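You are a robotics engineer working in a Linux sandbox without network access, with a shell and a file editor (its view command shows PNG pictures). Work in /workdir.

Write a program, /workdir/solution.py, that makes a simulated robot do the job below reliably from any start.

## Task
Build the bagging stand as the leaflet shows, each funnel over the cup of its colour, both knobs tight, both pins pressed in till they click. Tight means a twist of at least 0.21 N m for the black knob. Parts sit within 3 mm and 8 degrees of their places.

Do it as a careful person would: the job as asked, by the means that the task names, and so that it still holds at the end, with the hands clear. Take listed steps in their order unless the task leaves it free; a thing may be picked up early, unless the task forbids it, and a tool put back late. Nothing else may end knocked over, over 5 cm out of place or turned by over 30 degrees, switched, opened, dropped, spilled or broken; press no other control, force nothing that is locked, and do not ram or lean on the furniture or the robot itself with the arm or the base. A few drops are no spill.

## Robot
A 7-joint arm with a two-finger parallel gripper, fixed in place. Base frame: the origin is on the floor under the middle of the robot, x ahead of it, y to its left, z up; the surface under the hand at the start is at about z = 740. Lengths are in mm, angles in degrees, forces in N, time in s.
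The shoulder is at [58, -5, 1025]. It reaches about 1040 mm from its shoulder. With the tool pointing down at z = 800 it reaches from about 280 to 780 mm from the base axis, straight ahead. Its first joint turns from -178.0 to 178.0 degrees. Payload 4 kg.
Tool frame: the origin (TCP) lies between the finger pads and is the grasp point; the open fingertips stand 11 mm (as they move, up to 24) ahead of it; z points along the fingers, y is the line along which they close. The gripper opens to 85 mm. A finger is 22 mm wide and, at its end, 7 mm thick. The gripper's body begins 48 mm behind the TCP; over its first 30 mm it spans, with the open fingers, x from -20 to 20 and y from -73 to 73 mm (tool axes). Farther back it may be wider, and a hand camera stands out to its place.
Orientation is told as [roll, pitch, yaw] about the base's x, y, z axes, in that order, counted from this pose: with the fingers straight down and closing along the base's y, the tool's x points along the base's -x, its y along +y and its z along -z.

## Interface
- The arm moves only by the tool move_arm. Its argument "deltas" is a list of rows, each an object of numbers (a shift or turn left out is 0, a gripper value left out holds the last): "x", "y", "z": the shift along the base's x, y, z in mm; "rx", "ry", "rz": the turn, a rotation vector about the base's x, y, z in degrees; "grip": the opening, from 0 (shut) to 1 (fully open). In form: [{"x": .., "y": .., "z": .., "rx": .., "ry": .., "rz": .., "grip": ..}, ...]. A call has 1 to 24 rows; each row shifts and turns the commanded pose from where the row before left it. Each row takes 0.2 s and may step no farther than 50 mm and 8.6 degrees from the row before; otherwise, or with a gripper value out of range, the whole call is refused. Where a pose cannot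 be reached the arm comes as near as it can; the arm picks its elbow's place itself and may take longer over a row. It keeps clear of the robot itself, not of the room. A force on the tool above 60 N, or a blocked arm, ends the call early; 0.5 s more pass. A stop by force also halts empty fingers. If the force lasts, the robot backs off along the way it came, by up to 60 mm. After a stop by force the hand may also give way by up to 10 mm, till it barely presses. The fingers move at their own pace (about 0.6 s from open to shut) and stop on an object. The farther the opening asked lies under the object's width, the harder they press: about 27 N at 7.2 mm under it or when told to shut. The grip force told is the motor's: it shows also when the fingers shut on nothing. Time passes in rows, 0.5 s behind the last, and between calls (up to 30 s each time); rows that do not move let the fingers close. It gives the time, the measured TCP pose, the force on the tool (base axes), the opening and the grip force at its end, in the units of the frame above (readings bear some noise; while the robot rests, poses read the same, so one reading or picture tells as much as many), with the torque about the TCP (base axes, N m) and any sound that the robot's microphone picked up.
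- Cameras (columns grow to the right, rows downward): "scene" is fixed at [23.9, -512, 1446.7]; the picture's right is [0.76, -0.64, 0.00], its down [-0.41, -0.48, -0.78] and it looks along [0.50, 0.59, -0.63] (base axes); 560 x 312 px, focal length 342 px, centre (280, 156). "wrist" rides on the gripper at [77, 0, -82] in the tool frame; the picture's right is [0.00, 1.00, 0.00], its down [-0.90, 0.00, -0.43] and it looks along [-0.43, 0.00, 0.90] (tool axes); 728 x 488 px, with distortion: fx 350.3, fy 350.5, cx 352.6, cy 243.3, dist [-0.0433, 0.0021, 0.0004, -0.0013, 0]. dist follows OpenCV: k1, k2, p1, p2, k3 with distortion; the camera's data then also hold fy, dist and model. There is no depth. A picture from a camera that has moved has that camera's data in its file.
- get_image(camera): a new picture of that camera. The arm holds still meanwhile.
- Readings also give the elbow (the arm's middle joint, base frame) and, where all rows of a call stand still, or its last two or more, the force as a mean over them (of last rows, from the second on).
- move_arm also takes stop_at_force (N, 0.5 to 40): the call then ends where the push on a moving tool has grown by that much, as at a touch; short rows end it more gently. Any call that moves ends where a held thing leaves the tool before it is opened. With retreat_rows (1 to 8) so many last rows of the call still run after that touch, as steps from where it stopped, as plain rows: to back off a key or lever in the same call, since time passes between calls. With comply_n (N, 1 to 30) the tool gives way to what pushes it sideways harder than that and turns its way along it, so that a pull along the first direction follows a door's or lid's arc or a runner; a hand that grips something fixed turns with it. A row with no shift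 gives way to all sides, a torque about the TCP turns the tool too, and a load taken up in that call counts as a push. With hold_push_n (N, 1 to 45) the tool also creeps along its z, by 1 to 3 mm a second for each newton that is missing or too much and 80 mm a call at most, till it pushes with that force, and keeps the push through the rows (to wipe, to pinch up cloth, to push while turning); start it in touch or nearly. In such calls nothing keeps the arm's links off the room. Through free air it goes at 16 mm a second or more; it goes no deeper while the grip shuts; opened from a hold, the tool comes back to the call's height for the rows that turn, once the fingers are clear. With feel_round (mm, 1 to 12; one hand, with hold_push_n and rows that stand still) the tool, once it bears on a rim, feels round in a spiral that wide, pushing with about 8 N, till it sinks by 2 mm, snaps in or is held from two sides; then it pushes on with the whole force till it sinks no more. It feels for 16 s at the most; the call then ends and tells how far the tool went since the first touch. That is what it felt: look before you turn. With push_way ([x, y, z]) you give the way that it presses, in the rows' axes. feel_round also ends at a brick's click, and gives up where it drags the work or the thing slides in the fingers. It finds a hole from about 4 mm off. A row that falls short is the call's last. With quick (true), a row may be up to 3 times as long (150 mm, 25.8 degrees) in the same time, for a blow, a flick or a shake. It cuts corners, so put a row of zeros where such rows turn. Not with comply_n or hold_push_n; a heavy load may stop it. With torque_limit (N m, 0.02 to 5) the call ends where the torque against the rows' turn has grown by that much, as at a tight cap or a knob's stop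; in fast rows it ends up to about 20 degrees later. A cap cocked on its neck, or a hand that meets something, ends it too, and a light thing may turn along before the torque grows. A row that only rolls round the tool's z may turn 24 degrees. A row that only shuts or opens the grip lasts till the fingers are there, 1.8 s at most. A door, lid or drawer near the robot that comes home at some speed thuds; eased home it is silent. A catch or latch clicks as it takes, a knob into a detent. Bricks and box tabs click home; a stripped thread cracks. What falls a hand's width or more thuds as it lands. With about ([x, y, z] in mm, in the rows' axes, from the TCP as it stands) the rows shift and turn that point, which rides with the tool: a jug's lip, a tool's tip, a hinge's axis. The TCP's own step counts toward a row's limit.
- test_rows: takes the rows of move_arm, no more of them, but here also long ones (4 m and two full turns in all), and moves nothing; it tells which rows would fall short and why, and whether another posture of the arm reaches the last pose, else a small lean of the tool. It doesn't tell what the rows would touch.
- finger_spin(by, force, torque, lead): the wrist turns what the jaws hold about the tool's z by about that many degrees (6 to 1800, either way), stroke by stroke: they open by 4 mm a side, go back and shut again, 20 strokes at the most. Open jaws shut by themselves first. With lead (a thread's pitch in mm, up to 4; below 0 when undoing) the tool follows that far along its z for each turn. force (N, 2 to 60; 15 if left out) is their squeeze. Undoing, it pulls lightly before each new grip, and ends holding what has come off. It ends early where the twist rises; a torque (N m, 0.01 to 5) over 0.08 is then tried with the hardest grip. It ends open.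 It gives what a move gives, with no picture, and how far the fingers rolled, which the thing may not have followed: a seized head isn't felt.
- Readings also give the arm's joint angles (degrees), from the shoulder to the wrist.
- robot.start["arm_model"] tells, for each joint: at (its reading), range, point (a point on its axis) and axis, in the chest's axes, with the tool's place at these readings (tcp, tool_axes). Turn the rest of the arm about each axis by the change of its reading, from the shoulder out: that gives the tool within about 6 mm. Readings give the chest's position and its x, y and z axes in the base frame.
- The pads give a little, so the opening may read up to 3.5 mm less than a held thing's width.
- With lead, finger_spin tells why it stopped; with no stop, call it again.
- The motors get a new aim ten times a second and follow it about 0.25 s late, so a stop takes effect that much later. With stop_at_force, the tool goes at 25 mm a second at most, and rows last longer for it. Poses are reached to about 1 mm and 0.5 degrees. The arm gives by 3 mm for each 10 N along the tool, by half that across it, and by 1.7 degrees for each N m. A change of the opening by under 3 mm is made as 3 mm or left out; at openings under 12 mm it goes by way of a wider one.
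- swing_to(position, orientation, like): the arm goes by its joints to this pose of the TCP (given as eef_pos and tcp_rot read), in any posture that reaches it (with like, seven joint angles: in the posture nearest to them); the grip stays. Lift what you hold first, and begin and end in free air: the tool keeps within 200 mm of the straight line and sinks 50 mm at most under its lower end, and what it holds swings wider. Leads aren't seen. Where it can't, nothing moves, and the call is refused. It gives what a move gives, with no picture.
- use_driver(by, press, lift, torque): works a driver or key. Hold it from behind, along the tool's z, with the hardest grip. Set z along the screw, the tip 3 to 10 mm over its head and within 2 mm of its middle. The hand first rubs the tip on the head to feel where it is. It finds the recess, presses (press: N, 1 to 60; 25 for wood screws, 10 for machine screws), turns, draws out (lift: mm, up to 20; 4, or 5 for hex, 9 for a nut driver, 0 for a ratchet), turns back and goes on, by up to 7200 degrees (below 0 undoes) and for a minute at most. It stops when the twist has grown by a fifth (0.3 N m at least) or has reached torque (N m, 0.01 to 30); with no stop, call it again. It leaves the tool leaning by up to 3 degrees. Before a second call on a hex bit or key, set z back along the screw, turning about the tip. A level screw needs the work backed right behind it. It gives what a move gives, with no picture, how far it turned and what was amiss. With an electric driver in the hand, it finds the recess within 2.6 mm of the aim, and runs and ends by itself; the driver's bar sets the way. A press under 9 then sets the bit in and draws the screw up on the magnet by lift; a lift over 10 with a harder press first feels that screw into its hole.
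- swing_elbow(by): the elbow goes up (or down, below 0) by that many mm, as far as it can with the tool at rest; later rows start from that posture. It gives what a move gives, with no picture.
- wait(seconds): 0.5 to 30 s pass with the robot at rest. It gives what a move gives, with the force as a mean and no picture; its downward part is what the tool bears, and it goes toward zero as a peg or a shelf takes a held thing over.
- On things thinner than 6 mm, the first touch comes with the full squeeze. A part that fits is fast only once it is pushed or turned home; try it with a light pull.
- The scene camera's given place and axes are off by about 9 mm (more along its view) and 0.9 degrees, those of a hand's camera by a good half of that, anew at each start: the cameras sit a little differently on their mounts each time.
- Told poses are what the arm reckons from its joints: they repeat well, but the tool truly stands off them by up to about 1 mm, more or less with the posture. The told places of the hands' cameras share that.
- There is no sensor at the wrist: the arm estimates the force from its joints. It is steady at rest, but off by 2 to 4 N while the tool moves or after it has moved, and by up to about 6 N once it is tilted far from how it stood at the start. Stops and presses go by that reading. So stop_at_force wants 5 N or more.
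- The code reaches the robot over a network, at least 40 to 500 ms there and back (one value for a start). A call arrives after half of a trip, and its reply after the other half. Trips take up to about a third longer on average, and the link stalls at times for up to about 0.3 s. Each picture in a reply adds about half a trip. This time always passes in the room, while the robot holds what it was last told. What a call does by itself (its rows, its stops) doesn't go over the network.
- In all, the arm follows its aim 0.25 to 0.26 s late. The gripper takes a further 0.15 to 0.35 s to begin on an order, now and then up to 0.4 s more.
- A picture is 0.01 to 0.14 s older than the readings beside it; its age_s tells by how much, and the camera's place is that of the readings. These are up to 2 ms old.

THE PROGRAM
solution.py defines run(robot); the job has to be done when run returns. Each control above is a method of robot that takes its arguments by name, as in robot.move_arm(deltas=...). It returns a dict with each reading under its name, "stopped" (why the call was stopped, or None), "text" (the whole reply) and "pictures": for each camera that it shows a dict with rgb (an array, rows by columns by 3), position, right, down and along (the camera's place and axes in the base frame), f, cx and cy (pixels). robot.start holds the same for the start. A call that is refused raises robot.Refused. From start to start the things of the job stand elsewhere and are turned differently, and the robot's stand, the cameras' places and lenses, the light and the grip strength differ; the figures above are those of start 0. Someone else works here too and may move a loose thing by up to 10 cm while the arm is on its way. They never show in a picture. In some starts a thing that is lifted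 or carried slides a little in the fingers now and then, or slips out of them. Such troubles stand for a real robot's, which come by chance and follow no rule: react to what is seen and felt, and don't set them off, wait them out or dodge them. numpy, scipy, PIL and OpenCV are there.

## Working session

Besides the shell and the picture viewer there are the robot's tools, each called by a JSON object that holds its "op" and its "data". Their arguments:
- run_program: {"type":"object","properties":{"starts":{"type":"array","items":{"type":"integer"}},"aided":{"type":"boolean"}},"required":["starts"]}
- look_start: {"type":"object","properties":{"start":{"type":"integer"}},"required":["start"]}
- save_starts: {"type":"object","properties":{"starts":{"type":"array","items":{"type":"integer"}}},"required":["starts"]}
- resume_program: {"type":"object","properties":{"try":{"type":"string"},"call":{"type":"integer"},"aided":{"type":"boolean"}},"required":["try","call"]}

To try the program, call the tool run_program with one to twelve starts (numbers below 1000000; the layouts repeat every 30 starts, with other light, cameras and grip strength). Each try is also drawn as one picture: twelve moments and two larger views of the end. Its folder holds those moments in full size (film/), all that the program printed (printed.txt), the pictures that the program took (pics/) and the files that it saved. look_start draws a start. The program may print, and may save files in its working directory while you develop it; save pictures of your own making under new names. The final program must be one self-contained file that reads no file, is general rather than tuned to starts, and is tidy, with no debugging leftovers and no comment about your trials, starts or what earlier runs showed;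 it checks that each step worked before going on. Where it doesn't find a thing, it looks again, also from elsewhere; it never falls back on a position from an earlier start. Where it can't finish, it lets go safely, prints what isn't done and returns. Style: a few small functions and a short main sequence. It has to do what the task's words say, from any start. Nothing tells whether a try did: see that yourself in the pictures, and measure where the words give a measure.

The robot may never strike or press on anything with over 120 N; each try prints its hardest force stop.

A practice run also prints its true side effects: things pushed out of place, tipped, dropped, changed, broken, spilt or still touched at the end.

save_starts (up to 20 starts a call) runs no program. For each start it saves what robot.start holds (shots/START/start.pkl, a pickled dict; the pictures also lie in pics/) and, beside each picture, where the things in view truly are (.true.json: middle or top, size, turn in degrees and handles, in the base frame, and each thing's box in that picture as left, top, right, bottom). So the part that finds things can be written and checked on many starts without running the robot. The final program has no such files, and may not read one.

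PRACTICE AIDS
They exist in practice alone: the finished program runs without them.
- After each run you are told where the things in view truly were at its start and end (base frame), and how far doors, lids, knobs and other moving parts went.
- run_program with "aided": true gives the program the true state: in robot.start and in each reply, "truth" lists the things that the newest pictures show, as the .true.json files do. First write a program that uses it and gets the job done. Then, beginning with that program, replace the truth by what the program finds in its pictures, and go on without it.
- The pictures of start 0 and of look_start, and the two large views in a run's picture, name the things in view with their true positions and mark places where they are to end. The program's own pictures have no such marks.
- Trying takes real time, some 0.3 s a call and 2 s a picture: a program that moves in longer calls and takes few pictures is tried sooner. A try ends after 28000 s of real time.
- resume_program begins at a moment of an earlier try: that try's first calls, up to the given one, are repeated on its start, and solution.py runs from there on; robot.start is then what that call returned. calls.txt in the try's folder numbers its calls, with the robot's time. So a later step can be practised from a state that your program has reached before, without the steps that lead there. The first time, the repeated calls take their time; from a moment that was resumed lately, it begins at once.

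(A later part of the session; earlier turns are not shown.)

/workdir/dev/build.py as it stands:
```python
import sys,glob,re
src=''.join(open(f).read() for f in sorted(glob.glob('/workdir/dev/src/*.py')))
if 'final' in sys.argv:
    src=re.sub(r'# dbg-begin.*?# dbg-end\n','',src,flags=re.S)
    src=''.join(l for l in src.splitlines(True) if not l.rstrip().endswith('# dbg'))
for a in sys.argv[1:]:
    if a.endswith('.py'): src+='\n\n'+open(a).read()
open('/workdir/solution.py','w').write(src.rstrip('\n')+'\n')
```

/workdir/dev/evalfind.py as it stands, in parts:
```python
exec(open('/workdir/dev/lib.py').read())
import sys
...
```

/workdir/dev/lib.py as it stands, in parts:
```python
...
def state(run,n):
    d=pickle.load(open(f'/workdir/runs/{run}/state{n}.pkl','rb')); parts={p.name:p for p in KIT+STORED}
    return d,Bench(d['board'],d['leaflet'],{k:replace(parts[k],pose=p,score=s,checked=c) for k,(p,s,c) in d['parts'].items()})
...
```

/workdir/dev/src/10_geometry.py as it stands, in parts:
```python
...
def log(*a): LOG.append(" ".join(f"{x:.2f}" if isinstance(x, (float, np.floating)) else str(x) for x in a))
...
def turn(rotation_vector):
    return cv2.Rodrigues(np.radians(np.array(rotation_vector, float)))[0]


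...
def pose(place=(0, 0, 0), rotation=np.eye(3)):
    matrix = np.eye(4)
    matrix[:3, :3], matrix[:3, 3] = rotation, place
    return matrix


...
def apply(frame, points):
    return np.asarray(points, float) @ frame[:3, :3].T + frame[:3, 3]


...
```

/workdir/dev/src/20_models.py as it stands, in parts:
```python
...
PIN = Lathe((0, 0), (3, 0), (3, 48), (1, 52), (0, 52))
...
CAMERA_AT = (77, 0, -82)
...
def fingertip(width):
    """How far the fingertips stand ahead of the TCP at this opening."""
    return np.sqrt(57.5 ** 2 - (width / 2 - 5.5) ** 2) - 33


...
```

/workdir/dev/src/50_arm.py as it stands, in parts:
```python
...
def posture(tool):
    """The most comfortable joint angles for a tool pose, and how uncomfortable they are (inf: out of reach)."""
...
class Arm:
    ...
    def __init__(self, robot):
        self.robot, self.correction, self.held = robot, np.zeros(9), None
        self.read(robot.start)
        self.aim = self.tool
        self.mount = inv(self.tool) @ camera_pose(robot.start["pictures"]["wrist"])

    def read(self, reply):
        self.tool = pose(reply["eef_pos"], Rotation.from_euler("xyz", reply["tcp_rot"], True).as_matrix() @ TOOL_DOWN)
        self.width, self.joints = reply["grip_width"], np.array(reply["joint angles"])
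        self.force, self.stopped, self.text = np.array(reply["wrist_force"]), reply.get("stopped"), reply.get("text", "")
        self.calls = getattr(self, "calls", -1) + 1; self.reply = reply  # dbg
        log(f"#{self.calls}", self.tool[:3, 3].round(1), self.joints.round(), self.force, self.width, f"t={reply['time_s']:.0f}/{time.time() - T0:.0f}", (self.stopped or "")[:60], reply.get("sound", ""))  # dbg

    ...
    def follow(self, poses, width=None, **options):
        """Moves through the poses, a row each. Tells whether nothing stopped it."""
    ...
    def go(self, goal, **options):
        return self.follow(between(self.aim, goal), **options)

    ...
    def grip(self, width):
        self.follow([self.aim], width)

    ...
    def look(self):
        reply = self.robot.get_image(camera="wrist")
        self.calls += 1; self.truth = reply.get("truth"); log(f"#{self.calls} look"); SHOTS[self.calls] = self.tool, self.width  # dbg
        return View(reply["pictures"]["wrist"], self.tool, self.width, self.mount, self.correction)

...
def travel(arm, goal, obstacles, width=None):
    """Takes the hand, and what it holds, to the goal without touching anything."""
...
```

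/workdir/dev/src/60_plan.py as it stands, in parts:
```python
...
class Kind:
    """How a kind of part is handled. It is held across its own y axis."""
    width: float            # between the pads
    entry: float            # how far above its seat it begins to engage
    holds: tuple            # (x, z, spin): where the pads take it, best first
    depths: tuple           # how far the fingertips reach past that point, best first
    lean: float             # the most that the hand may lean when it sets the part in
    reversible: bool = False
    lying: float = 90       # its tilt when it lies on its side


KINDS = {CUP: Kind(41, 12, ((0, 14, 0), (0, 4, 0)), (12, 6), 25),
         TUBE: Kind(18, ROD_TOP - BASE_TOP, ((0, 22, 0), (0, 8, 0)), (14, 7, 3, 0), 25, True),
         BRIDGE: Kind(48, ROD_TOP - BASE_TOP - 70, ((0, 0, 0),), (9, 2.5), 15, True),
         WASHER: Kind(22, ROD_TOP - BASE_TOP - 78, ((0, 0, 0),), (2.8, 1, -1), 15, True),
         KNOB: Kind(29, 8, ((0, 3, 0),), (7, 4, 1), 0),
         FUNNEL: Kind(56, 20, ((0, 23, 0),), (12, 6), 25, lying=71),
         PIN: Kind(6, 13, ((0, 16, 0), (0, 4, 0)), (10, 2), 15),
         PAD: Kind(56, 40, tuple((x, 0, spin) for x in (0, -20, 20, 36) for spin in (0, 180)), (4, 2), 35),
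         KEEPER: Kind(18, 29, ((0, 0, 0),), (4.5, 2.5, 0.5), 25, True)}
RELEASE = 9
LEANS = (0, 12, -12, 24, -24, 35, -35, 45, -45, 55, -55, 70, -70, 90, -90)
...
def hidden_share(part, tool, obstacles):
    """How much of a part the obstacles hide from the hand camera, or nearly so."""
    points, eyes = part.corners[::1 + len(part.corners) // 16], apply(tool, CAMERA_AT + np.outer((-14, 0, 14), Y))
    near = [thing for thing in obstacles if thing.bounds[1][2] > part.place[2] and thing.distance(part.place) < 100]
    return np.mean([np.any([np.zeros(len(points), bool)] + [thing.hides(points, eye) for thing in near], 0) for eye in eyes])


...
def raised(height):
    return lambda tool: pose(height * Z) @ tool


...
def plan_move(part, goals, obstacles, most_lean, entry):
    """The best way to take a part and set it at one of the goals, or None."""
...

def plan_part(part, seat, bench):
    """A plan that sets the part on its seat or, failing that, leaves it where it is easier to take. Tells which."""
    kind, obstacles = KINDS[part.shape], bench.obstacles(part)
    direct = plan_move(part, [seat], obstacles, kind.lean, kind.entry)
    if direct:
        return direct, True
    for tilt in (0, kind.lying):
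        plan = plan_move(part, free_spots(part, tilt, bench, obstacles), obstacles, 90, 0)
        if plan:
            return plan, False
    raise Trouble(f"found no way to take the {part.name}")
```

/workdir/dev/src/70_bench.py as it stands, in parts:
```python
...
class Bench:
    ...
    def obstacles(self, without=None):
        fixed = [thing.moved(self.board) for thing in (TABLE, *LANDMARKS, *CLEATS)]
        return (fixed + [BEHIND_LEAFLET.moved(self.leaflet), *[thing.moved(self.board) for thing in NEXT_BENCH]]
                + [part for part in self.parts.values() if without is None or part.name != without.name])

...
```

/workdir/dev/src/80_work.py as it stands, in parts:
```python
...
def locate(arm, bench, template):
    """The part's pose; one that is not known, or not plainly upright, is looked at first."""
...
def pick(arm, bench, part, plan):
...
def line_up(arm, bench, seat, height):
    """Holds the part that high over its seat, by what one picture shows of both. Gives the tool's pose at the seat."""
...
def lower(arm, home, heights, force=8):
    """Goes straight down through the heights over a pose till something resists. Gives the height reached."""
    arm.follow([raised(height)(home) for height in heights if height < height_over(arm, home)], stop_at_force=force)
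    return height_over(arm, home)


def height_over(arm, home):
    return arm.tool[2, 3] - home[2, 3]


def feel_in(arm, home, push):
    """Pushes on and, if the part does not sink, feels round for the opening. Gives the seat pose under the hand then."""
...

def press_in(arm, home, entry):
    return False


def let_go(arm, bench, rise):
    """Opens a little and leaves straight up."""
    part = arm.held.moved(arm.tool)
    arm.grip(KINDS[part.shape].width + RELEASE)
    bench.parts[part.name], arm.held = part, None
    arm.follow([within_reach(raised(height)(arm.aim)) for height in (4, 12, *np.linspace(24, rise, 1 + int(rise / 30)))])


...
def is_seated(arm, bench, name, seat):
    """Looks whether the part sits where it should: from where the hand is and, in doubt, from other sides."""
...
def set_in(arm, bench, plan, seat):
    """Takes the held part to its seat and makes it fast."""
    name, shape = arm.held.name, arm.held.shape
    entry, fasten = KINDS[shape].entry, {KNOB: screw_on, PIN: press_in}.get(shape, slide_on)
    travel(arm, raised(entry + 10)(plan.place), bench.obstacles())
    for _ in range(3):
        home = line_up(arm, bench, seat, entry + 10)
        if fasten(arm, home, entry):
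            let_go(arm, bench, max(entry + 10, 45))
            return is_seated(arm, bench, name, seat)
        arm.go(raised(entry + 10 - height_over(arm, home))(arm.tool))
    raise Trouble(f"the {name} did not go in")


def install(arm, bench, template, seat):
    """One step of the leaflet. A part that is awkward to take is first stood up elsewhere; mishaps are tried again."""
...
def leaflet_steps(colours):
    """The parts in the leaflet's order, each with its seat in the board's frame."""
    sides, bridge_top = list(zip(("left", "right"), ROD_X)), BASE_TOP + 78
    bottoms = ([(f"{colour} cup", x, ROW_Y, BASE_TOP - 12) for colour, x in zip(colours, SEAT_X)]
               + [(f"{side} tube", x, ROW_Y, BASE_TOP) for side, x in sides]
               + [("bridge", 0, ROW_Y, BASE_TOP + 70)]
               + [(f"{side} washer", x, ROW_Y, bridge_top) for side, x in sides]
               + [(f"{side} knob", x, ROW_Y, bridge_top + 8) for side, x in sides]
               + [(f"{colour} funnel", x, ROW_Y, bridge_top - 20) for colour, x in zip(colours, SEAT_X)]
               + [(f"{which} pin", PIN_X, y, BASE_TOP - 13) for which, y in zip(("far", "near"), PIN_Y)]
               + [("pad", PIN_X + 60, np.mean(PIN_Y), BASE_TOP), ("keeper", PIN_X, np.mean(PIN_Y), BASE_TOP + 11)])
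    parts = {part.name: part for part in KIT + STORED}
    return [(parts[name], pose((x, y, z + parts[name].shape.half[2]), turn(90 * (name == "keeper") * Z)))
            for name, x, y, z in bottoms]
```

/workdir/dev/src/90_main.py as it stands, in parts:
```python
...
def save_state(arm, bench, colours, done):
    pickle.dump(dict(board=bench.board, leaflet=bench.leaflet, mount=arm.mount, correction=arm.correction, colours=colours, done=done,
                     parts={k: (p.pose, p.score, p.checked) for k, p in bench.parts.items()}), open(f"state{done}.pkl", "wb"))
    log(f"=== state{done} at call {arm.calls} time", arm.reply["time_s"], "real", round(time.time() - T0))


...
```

View /tmp/a.png

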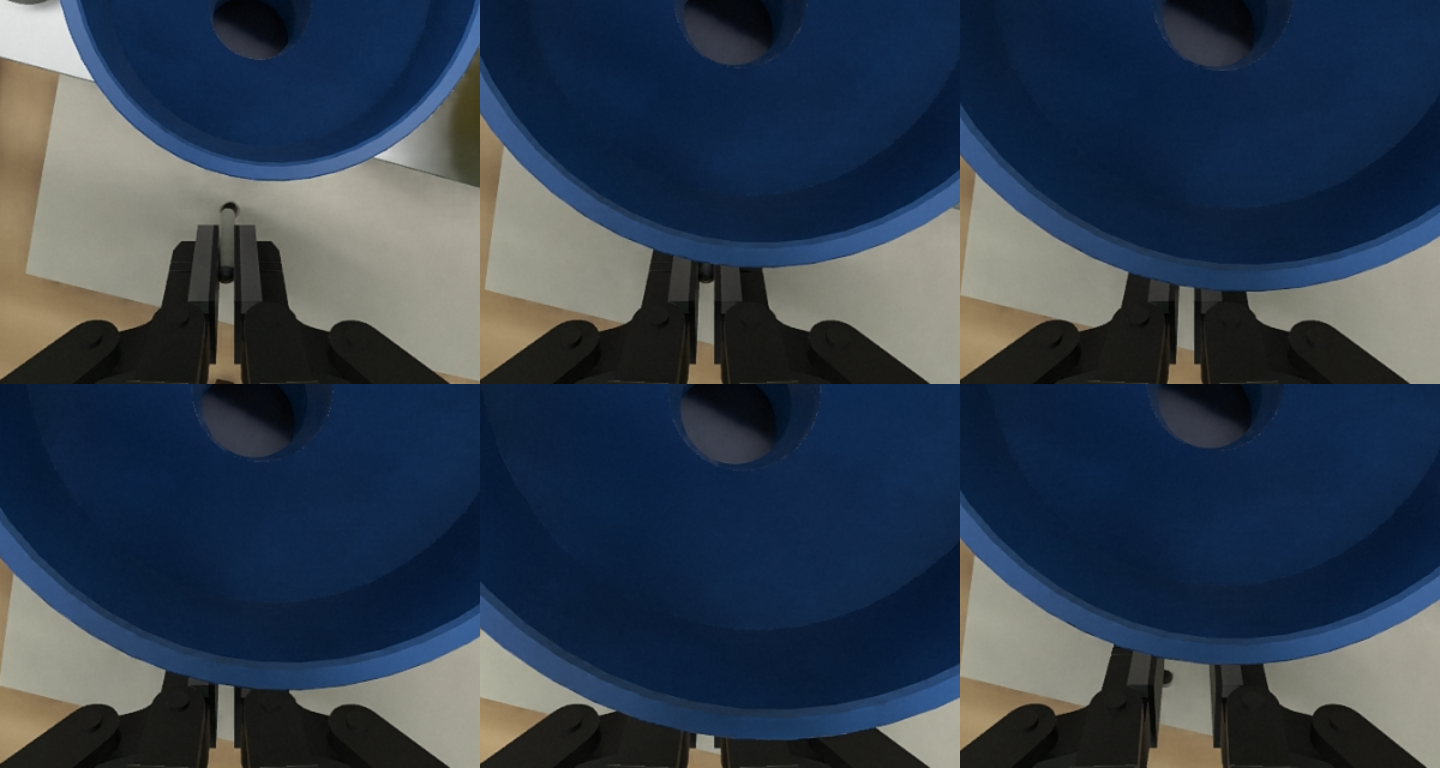

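```bash
cd /workdir && python - <<'E'
def sub(p,a,b,n=1):
    s=open(p).read(); assert s.count(a)>=1,(p,a); open(p,'w').write(s.replace(a,b) if n==0 else s.replace(a,b,n))
A,P,W='dev/src/50_arm.py','dev/src/60_plan.py','dev/src/80_work.py'
sub(A,'''        self.robot, self.correction, self.held = robot, np.zeros(9), None
''','''        self.robot, self.correction, self.held, self.heard = robot, np.zeros(9), None, ""
''')
sub(A,'''        self.force, self.stopped, self.text = np.array(reply["wrist_force"]), reply.get("stopped"), reply.get("text", "")
''','''        self.force, self.stopped, self.text = np.array(reply["wrist_force"]), reply.get("stopped"), reply.get("text", "")
        self.heard += str(reply.get("heard") or "")
''')
sub(A,'reply.get("sound", "")','reply.get("heard", "")')
sub(P,'''    lying: float = 90       # its tilt when it lies on its side
''','''    lying: float = 90       # its tilt when it lies on its side
    cant: float = 0         # how far it is rolled towards the robot on the way in, to keep the hand off the bridge
''')
sub(P,'''PIN: Kind(6, 13, ((0, 16, 0), (0, 4, 0)), (10, 2), 15),''','''PIN: Kind(6, 12, ((0, 16, 0), (0, 4, 0)), (10, 2), 15),''')
sub(P,'''PAD: Kind(56, 40, tuple((x, 0, spin) for x in (0, -20, 20, 36) for spin in (0, 180)), (4, 2), 35),''',
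 '''PAD: Kind(56, 40, tuple((x, 0, spin) for x in (-36, 36) for spin in (0, 180)), (3, 1), 35, cant=5.5),''')
sub(P,'RELEASE = 9','RELEASE = 7')
sub(P,'''def plan_part(part, seat, bench):''','''def canted(seat, shape):
    """The pose in which a part is brought onto its seat."""
    cant = KINDS[shape].cant
    return seat @ pose(shape.half[1] * np.sin(np.radians(cant)) * Z, turn(cant * X))


def plan_part(part, seat, bench):''')
sub(P,'direct = plan_move(part, [seat], obstacles','direct = plan_move(part, [canted(seat, part.shape)], obstacles')
sub(W,'home = line_up(arm, bench, seat, entry + 10)','home = line_up(arm, bench, canted(seat, shape), entry + 10)')
sub(W,'BASE_TOP - 13) for which','BASE_TOP - 12) for which')
sub(W,'''def press_in(arm, home, entry):
    return False
''','''def press_top(arm, home):
    """Lets go of the started pin and presses on its top with the shut fingertips."""
    top = (home @ arm.held.pose)[:3, 3] + PIN.half[2] * Z
    on_top = pose(top, home[:3, :3]) @ pose((0, 3, -fingertip(0)))
    arm.grip(KINDS[PIN].width + RELEASE)
    arm.go(raised(20)(pose(top, home[:3, :3]) @ pose(-fingertip(0) * Z)))
    arm.follow([raised(20)(on_top)] * 2, 0)
    lower(arm, on_top, range(18, -1, -1), 6)
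    lower(arm, on_top, np.arange(12, -14, -1.5), 40)
    arm.go(raised(12)(on_top))


def press_in(arm, home, entry):
    """Starts a pin in its hole and presses it down till it clicks."""
    arm.heard = ""
    if lower(arm, home, range(entry + 6, 0, -1), 6) > entry - 4:
        home = feel_in(arm, home, 8)
    if height_over(arm, home) > entry - 4:
        return False
    for depth in (2, 6):
        if "snap" not in arm.heard:
            lower(arm, home, range(entry, -depth - 1, -1), 24)
    if "snap" not in arm.heard:
        press_top(arm, home)
    log("pressed", arm.heard, height_over(arm, home))  # dbg
    return "snap" in arm.heard
''')
E
cat > /tmp/t.py <<'E'
exec(open('/workdir/dev/lib.py').read())
import time
d,bench=state('018_start0',13)
steps=leaflet_steps(d['colours'])
for k in (8,9): 
    part,seat=steps[k]; bench.parts[part.name]=replace(part,pose=bench.board@seat)
for k in (13,14,15,16):
    part,seat=steps[k]; part=bench.parts[part.name]
    t=time.time(); plan,direct=plan_part(part,bench.board@seat,bench)
    P=inv(bench.board)@plan.place
    print(part.name,direct,round(plan.cost,2),round(time.time()-t,1),'tcp',P[:3,3],'cam at',apply(P,CAMERA_AT),'z',P[:3,2],'hidden',hidden_share(replace(part,pose=bench.board@seat),raised(KINDS[part.shape].entry+10)(plan.place),bench.obstacles(part)),posture(plan.pick)[0].round(),posture(plan.place)[0].round())
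    bench.parts[part.name]=replace(part,pose=bench.board@seat)
E
python /tmp/t.py
```

```text
far pin True 0.73 0.8 tcp [-59.22  24.1   69.13] cam at [-74.3   80.38 165.35] z [-0.05  0.2  -0.98] hidden 0.0 [-17.  41.   0.  97.  -1.  30.   3.] [ 25.  33.   0. 114.   6.  21. -16.]
near pin True 0.01 0.0 tcp [-60.    -5.    69.45] cam at [-114.45   49.45  151.45] z [-0. -0. -1.] hidden 0.0 [-21.  48.   0.  78.   0.  54.   6.] [ 26.  35.   0. 106.   0.  38.  19.]
pad True 2.72 0.9 tcp [-36.     9.38  50.02] cam at [-113.      1.52  131.64] z [ 0.   0.1 -1. ] hidden 0.0 [-23.  30.  -7. 132.  11.  18.  96.] [ 24.  36.   0. 112.   5.  27.  62.]
keeper True 2.34 0.5 tcp [-60.     6.03  65.37] cam at [-60.    64.3  161.59] z [ 0.    0.21 -0.98] hidden 0.0 [-45.  38. -14. 115.  -8.  28. 104.] [ 34.  33.   7. 116.   5.  21. -33.]
```

```bash
cd /workdir && cat > dev/x2.py <<'E'
S=leaflet_steps(colours)
part,seat=S[14]
part=locate(arm,bench,part); plan,direct=plan_part(part,bench.board@seat,bench); pick(arm,bench,part,plan)
travel(arm, raised(22)(plan.place), bench.obstacles())
home=line_up(arm,bench,seat,22); arm.heard=''
h=lower(arm,home,range(18,6,-1),5); log('touch',h)
if h>9: home=feel_in(arm,home,5)
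log('heard so far',arm.heard)
press_top(arm,home); log('heard',arm.heard)
let_go(arm,bench,45); log(is_seated(arm,bench,part.name,seat))
for i in (15,16):
    save_state(arm,bench,colours,i); install(arm,bench,*S[i])
arm.go(raised(80)(arm.tool)); arm.look()
E
echo "dict(stop=14,skip=(8,9),resume='015_start0/state8.pkl',call=147,then='/workdir/dev/x2.py')" > options.txt; python dev/build.py
```

```text
(no output)
```

{"op": "resume_program", "data": {"try": "015_start0", "call": 147, "aided": true}}

```text
start 0: the program ran to its end; ended at 456 s after 109 calls; force stops 0; side effects: none; picture: runs/020_start0/film.png
truly, at the start (base frame, mm): funnel bridge middle [360.0, 130.0, 765.0], turned -90.0 degrees; blue catch cup middle [490.0, 335.0, 777.0], turned -90.0 degrees; blue stand funnel middle [563.0, 393.0, 780.0], turned -172.0 degrees; yellow catch cup middle [664.0, 466.0, 766.0], turned 96.0 degrees; yellow stand funnel middle [342.0, 490.0, 779.0], turned -107.0 degrees; red catch cup middle [333.0, 374.0, 775.0], turned -36.0 degrees; red stand funnel middle [524.0, 514.0, 770.0], turned 106.0 degrees; spacer tube middle [629.0, -36.0, 775.0], turned -55.0 degrees; thick washer middle [530.0, -60.0, 753.0], turned -90.0 degrees; spacer tube middle [633.0, 92.0, 775.0], turned -81.0 degrees; thick washer middle [681.0, -155.0, 744.0], turned 74.0 degrees; bag pad middle [350.0, -130.0, 762.0], turned -90.0 degrees; brass keeper bar middle [424.0, -165.0, 755.0], turned -27.0 degrees; black knob middle [772.0, -169.0, 749.0], turned 175.0 degrees; black knob middle [289.0, -170.0, 750.0], turned -117.0 degrees; bag pin middle [590.0, -158.0, 777.0], turned -90.0 degrees
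truly, at the end (base frame, mm): funnel bridge middle [557.0, 131.0, 839.0], turned -90.0 degrees; blue catch cup middle [557.0, 203.0, 779.0], turned -62.0 degrees; blue stand funnel middle [558.0, 203.0, 853.0], turned 168.0 degrees; yellow catch cup middle [557.0, 131.0, 779.0], turned 79.0 degrees; yellow stand funnel middle [558.0, 131.0, 853.0], turned -122.0 degrees; red catch cup middle [556.0, 58.0, 779.0], turned -35.0 degrees; red stand funnel middle [558.0, 59.0, 853.0], turned 99.0 degrees; spacer tube middle [558.0, 6.0, 800.0], turned -53.0 degrees; thick washer middle [557.0, 6.0, 847.0], turned -15.0 degrees; spacer tube middle [557.0, 254.0, 800.0], turned -57.0 degrees; thick washer middle [557.0, 254.0, 847.0], turned -161.0 degrees; bag pad middle [471.0, 131.0, 770.0], turned -90.0 degrees; brass keeper bar middle [472.0, 189.0, 782.0], turned -90.0 degrees; black knob middle [772.0, -169.0, 749.0], turned 175.0 degrees; black knob middle [289.0, -170.0, 750.0], turned -117.0 degrees; bag pin middle [487.0, 190.0, 779.0], turned -60.0 degrees
```

```bash
cd /workdir && sed -n '/state13/,$p' runs/020_start0/log.txt | cut -c1-170
```

```text
=== state13 at call 188 time 332.60 real 205
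plan far pin True 0.73 22 leans 12.00 12.00
#189 [ 579.8 -153.8  852.2] [-13.  36.   6.  97.  -7.  36.   8.] [-0.6 -1.  -1.2] 22.00 t=336/209  
#190 look
confirm far pin 0.75 [-1.17  0.84 -0.07] 1.74 | truth [ 1.1 -0.9 -1.1] tilt 0
#191 [ 581.  -153.8  847.9] [-13.  37.   6.  94.  -7.  39.   8.] [ 0.4 -2.4 -0.7] 22.00 t=337/210  
#192 [ 580.1 -155.   847.6] [-13.  37.   6.  95.  -7.  38.   8.] [-1.5 -2.1 -1.8] 22.00 t=338/211  
#193 [ 587.  -157.3  808.2] [-14.  41.   6.  95.  -8.  33.   8.] [-2.3  0.3 -0.6] 22.00 t=341/213  
#194 [ 587.5 -156.6  808.3] [-14.  41.   6.  95.  -8.  33.   9.] [-1.2  0.4 -0.1] 5.50 t=342/214  
#195 [ 586.8 -156.4  832.9] [-13.  39.   6.  94.  -7.  37.   8.] [-2.5 -0.7 -0.8] 5.50 t=344/216  
#196 [483.9 189.5 832. ] [ 24.  30.  -2. 113.   8.  24. -17.] [-1.9 -0.1 -1.2] 5.50 t=348/224  
#197 look
held 0.67 [ 0.4  -0.24  0.35] [0.01 2.4  0.03] | truth [ 1.3  0.4 -0.7] tilt 2
board 0.59 [-0.19 -0.5  -1.33] [ 0. -0. -0.]
#198 [484.9 190.2 831.3] [ 23.  32.  -3. 110.   7.  28. -16.] [ 0.  -1.   0.1] 5.50 t=349/231  
#199 look
held 0.61 [-0.46  0.05  0.33] [-0.02 -0.57 -0.03] | truth [ 2.   0.3 -0.5] tilt 0
board 0.60 [-0.16 -0.53 -1.45] [ 0.   -0.   -0.07]
#200 [485.3 189.1 830.9] [ 23.  31.  -2. 111.   7.  27. -16.] [ 0.2 -0.4  0.2] 5.50 t=350/239  
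#201 [485.6 189.5 821.5] [ 24.  32.  -2. 112.   7.  26. -16.] [-1.9 -1.9 -0.4] 5.50 t=352/260 stopped in row 10: the force on the tool changed by as much  
#202 [485.6 190.2 816.5] [ 24.  33.  -2. 112.   7.  24. -16.] [-0.7  0.3  3.2] 5.50 t=354/275  
felt {} 6.89 None
#203 [485.8 189.7 810.4] [ 23.  34.  -2. 112.   7.  24. -16.] [-1.8  0.2  8.6] 5.50 t=356/299  snap
pressed snap 0.79
#204 [485.7 189.6 810.3] [ 23.  34.  -2. 112.   7.  24. -16.] [-2.4  0.2  1.6] 12.80 t=358/316  
#205 [485.3 189.6 851.7] [ 23.  29.  -3. 110.   7.  31. -16.] [-1.2  0.4 -0.6] 12.80 t=359/317  
#206 look
board 0.61 [-0.04 -0.13 -1.22] [ 0.   -0.   -0.08]
seated? far pin 0.68 [ 0.6   0.27 -0.11] 0.13 | truth [1.3 0.  0. ] tilt 3
=== state14 at call 206 time 359.40 real 318
#207 [ 589.6 -203.4  852.7] [-18.  45.   6.  76.  -5.  60.  10.] [-0.8 -1.1 -0.7] 22.00 t=363/321  
#208 look
confirm near pin 0.69 [-1.22  0.45 -0.  ] 0.91 | truth [ 1.1 -0.5 -1.2] tilt 0
#209 [ 589.5 -203.2  847.8] [-18.  46.   6.  75.  -5.  60.  10.] [ 0.4  0.1 -0.3] 22.00 t=364/323  
#210 [ 590.5 -202.1  848.5] [-18.  46.   6.  74.  -5.  61.  10.] [-2.6 -0.3 -0.3] 22.00 t=365/324  
#211 [ 588.9 -201.7  808.6] [-18.  49.   6.  77.  -5.  56.  10.] [ 0.1 -0.5 -1.6] 22.00 t=368/326  
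#212 [ 588.9 -201.7  808.5] [-18.  49.   6.  77.  -5.  56.  10.] [ 0.  -0.3 -1.6] 5.50 t=369/333  
#213 [ 589.3 -201.9  833.7] [-18.  47.   6.  76.  -5.  59.  10.] [-0.8  0.5 -0.9] 5.50 t=370/337  
#214 [454.6 189.8 832.6] [ 18.  34. -11. 105.  10.  42.  10.] [-2.1  0.2  0.9] 5.50 t=374/347  
#215 look
held 0.59 [-0.08  0.04  0.44] [-0.    1.79  0.  ] | truth [ 1.   1.  -0.9] tilt 1
board 0.66 [ 0.23  0.15 -1.01] [ 0.   -0.   -0.05]
#216 [455.9 189.6 832.3] [ 19.  35. -11. 103.  10.  45.  10.] [-0.3 -0.7 -1. ] 5.50 t=375/356  
#217 [455.4 189.9 821. ] [ 19.  36. -10. 103.  10.  44.   9.] [-0.7  1.1  1.2] 5.50 t=378/381 stopped in row 10: the force on the tool changed by as much  
touch 11.08
#218 [455.4 190.2 817.6] [ 19.  36. -10. 103.  10.  43.  10.] [-2.6  1.7  1.4] 5.50 t=380/397  
felt {} 7.68 None
#219 [451.3 190.  811.2] [ 22.  36.  -8. 105.  12.  41.   6.] [-0.9 -2.   5.3] 6.00 t=397/569  
felt {'feel_round': 3} 1.28 [-3.9, -0.1, -5.5]
heard so far 
#220 [451.3 189.9 811.1] [ 22.  36.  -8. 105.  12.  41.   6.] [-1.2 -0.5 -0.7] 12.80 t=398/580  
#221 [450.4 190.8 846.3] [ 19.  33. -11. 103.   9.  47.  10.] [-0.4 -1.2 -1.2] 12.80 t=399/581  
#222 [452.6 188.4 846.1] [ 18.  33. -11. 102.   9.  47.  10.] [-0.9 -0.1 -0.3] 0.00 t=400/582  
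#223 [453.6 189.  830.3] [ 19.  35. -11. 103.  10.  45.  10.] [0.3 0.6 1.1] 0.00 t=404/596 stopped in row 17: the force on the tool changed by as much  
#224 [455.3 188.8 828.3] [ 19.  35. -10. 104.  10.  44.  10.] [-1.2 -0.5 20.9] 0.00 t=407/623  snap
#225 [451.2 186.5 829.2] [ 19.  35. -11. 104.  10.  45.  10.] [-0.6  0.4 -1. ] 0.00 t=408/631  
heard snap
#226 [451.4 186.5 829.3] [ 19.  35. -11. 104.  10.  45.  10.] [-0.6  0.  -0.5] 12.80 t=409/633  
#227 [450.9 187.  874.6] [ 18.  30. -12. 101.   9.  52.  11.] [-1.4 -0.3  1. ] 12.80 t=410/635  
#228 look
board 0.70 [ 0.06  0.27 -0.64] [ 0.   -0.   -0.09]
seated? near pin 0.62 [-0.03  0.83 -0.1 ] 0.06 | truth [-1.1  0.1 -0.6] tilt 2
True
=== state15 at call 228 time 410.10 real 635
plan pad True 2.72 72 leans 0.00 5.50
#229 [348.7 -94.1 825.4] [-36.  24. -23. 130.  19.  29.  88.] [-0.5 -0.9 -0.3] 72.80 t=413/638  
#230 look
confirm pad 0.57 [-0.08  0.48 -0.56] 0.89 | truth [ 0.1 -0.3 -1.2] tilt 0
#231 [349.8 -94.6 820.3] [-36.  26. -23. 130.  19.  28.  89.] [-0.9  0.6 -1. ] 72.80 t=414/640  
#232 [349.4 -94.1 779.9] [-31.  32. -17. 132.  24.  20.  84.] [-2.   0.3 -0.4] 72.80 t=416/642  
#233 [349.5 -94.2 780. ] [-31.  32. -17. 132.  24.  20.  84.] [-2.  -0.1 -0.2] 56.00 t=418/652  
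#234 [349.3 -93.8 804.9] [-35.  28. -21. 131.  22.  25.  87.] [-0.1  0.5 -1.7] 56.00 t=420/660  
#235 [467.9 166.4 840.2] [  6.  33. -25. 109.  25.  38.  44.] [-0.8 -0.7 -2.4] 56.00 t=423/666  
#236 look
held 0.72 [-1.26 -0.03  1.74] [ 0.03 -0.55 -0.21] | truth [0.3 1.5 0.9] tilt 6
board 0.67 [ 0.5  -0.16 -1.42] [-0.   -0.    0.01]
#237 [467.9 165.9 841. ] [  6.  33. -25. 109.  25.  38.  44.] [-0.7 -0.7 -2.3] 56.00 t=424/668  
#238 [468.5 166.4 790.7] [  9.  38. -20. 111.  29.  31.  40.] [-2.1 -0.7 -0.2] 56.00 t=429/703 stopped in row 23: the force on the tool changed by as much  
lowered to -0.58
#239 [468.5 166.4 790.7] [  9.  38. -20. 111.  29.  31.  40.] [-2.2 -0.4 -1.1] 63.50 t=431/710  
#240 [468.8 166.4 840.8] [  6.  33. -25. 109.  25.  38.  44.] [-2.6 -0.9 -0.5] 63.50 t=432/711  
#241 look
board 0.69 [ 0.54  0.51 -1.4 ] [-0.   -0.   -0.02]
seated? pad 0.69 [-0.6   0.62 -0.88] 0.16 | truth [-0.3  1.6 -0.3] tilt 0
=== state16 at call 241 time 432.40 real 712
plan keeper True 1.72 34 leans 12.00 12.00
#242 [ 418.2 -176.9  821.3] [-54.  35. -26. 112.   5.  36.  92.] [-1.3 -2.  -1.1] 34.50 t=436/715  
#243 look
confirm keeper 0.68 [-0.35 -0.15 -0.14] 0.08 | truth [ 0.2  0.2 -1.1] tilt 0
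#244 [ 418.2 -176.8  816. ] [-54.  36. -26. 113.   5.  36.  92.] [-0.6 -1.4  0.7] 34.50 t=437/717  
#245 [ 421.9 -169.4  776.8] [-51.  40. -24. 114.   7.  29.  90.] [-1.  -0.9  0.4] 34.50 t=440/719  
#246 [ 421.8 -169.4  776.8] [-51.  40. -24. 114.   7.  29.  90.] [-1.  -0.9  0.4] 18.00 t=441/728  
#247 [ 421.7 -168.6  802.7] [-52.  37. -25. 114.   6.  33.  90.] [-1.2 -1.  -1.8] 18.00 t=442/734  
#248 [465.7 189.8 843.4] [ 52.  31.  32. 115. -22.  29.  -7.] [-2.  -1.1  0.1] 18.00 t=446/739  
#249 look
held 0.72 [-1.02 -0.02  1.7 ] [-0.    0.32  0.04] | truth [1.4 0.2 0.2] tilt 0
board 0.60 [ 0.01 -0.32 -1.4 ] [ 0.   -0.   -0.07]
#250 [466.3 190.3 843.2] [ 52.  31.  32. 115. -22.  30.  -7.] [-0.6 -0.7 -2.6] 18.00 t=447/741  
#251 [466.4 189.3 803.9] [ 48.  35.  26. 116. -25.  23.  -4.] [-1.5 -0.2  1.3] 18.00 t=452/770 stopped in row 20: the force on the tool changed by as much  
lowered to -0.54
#252 [466.4 189.3 804. ] [ 48.  35.  26. 116. -25.  23.  -4.] [-1.1 -0.1  1.2] 25.20 t=453/776  
#253 [466.5 189.6 849.1] [ 52.  30.  32. 114. -21.  30.  -8.] [-1.  -0.1 -0.4] 25.20 t=454/778  
#254 look
board 0.59 [-0.1  -0.39 -1.18] [ 0.   -0.   -0.01]
seated? keeper 0.84 [ 0.27 -0.73 -0.69] 0.09 | truth [ 1.7 -1.  -0. ] tilt 0
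#255 [466.  189.7 929.1] [ 57.  22.  38. 108. -13.  44. -14.] [ 0.3  0.1 -1.2] 25.20 t=456/780  
#256 look
```

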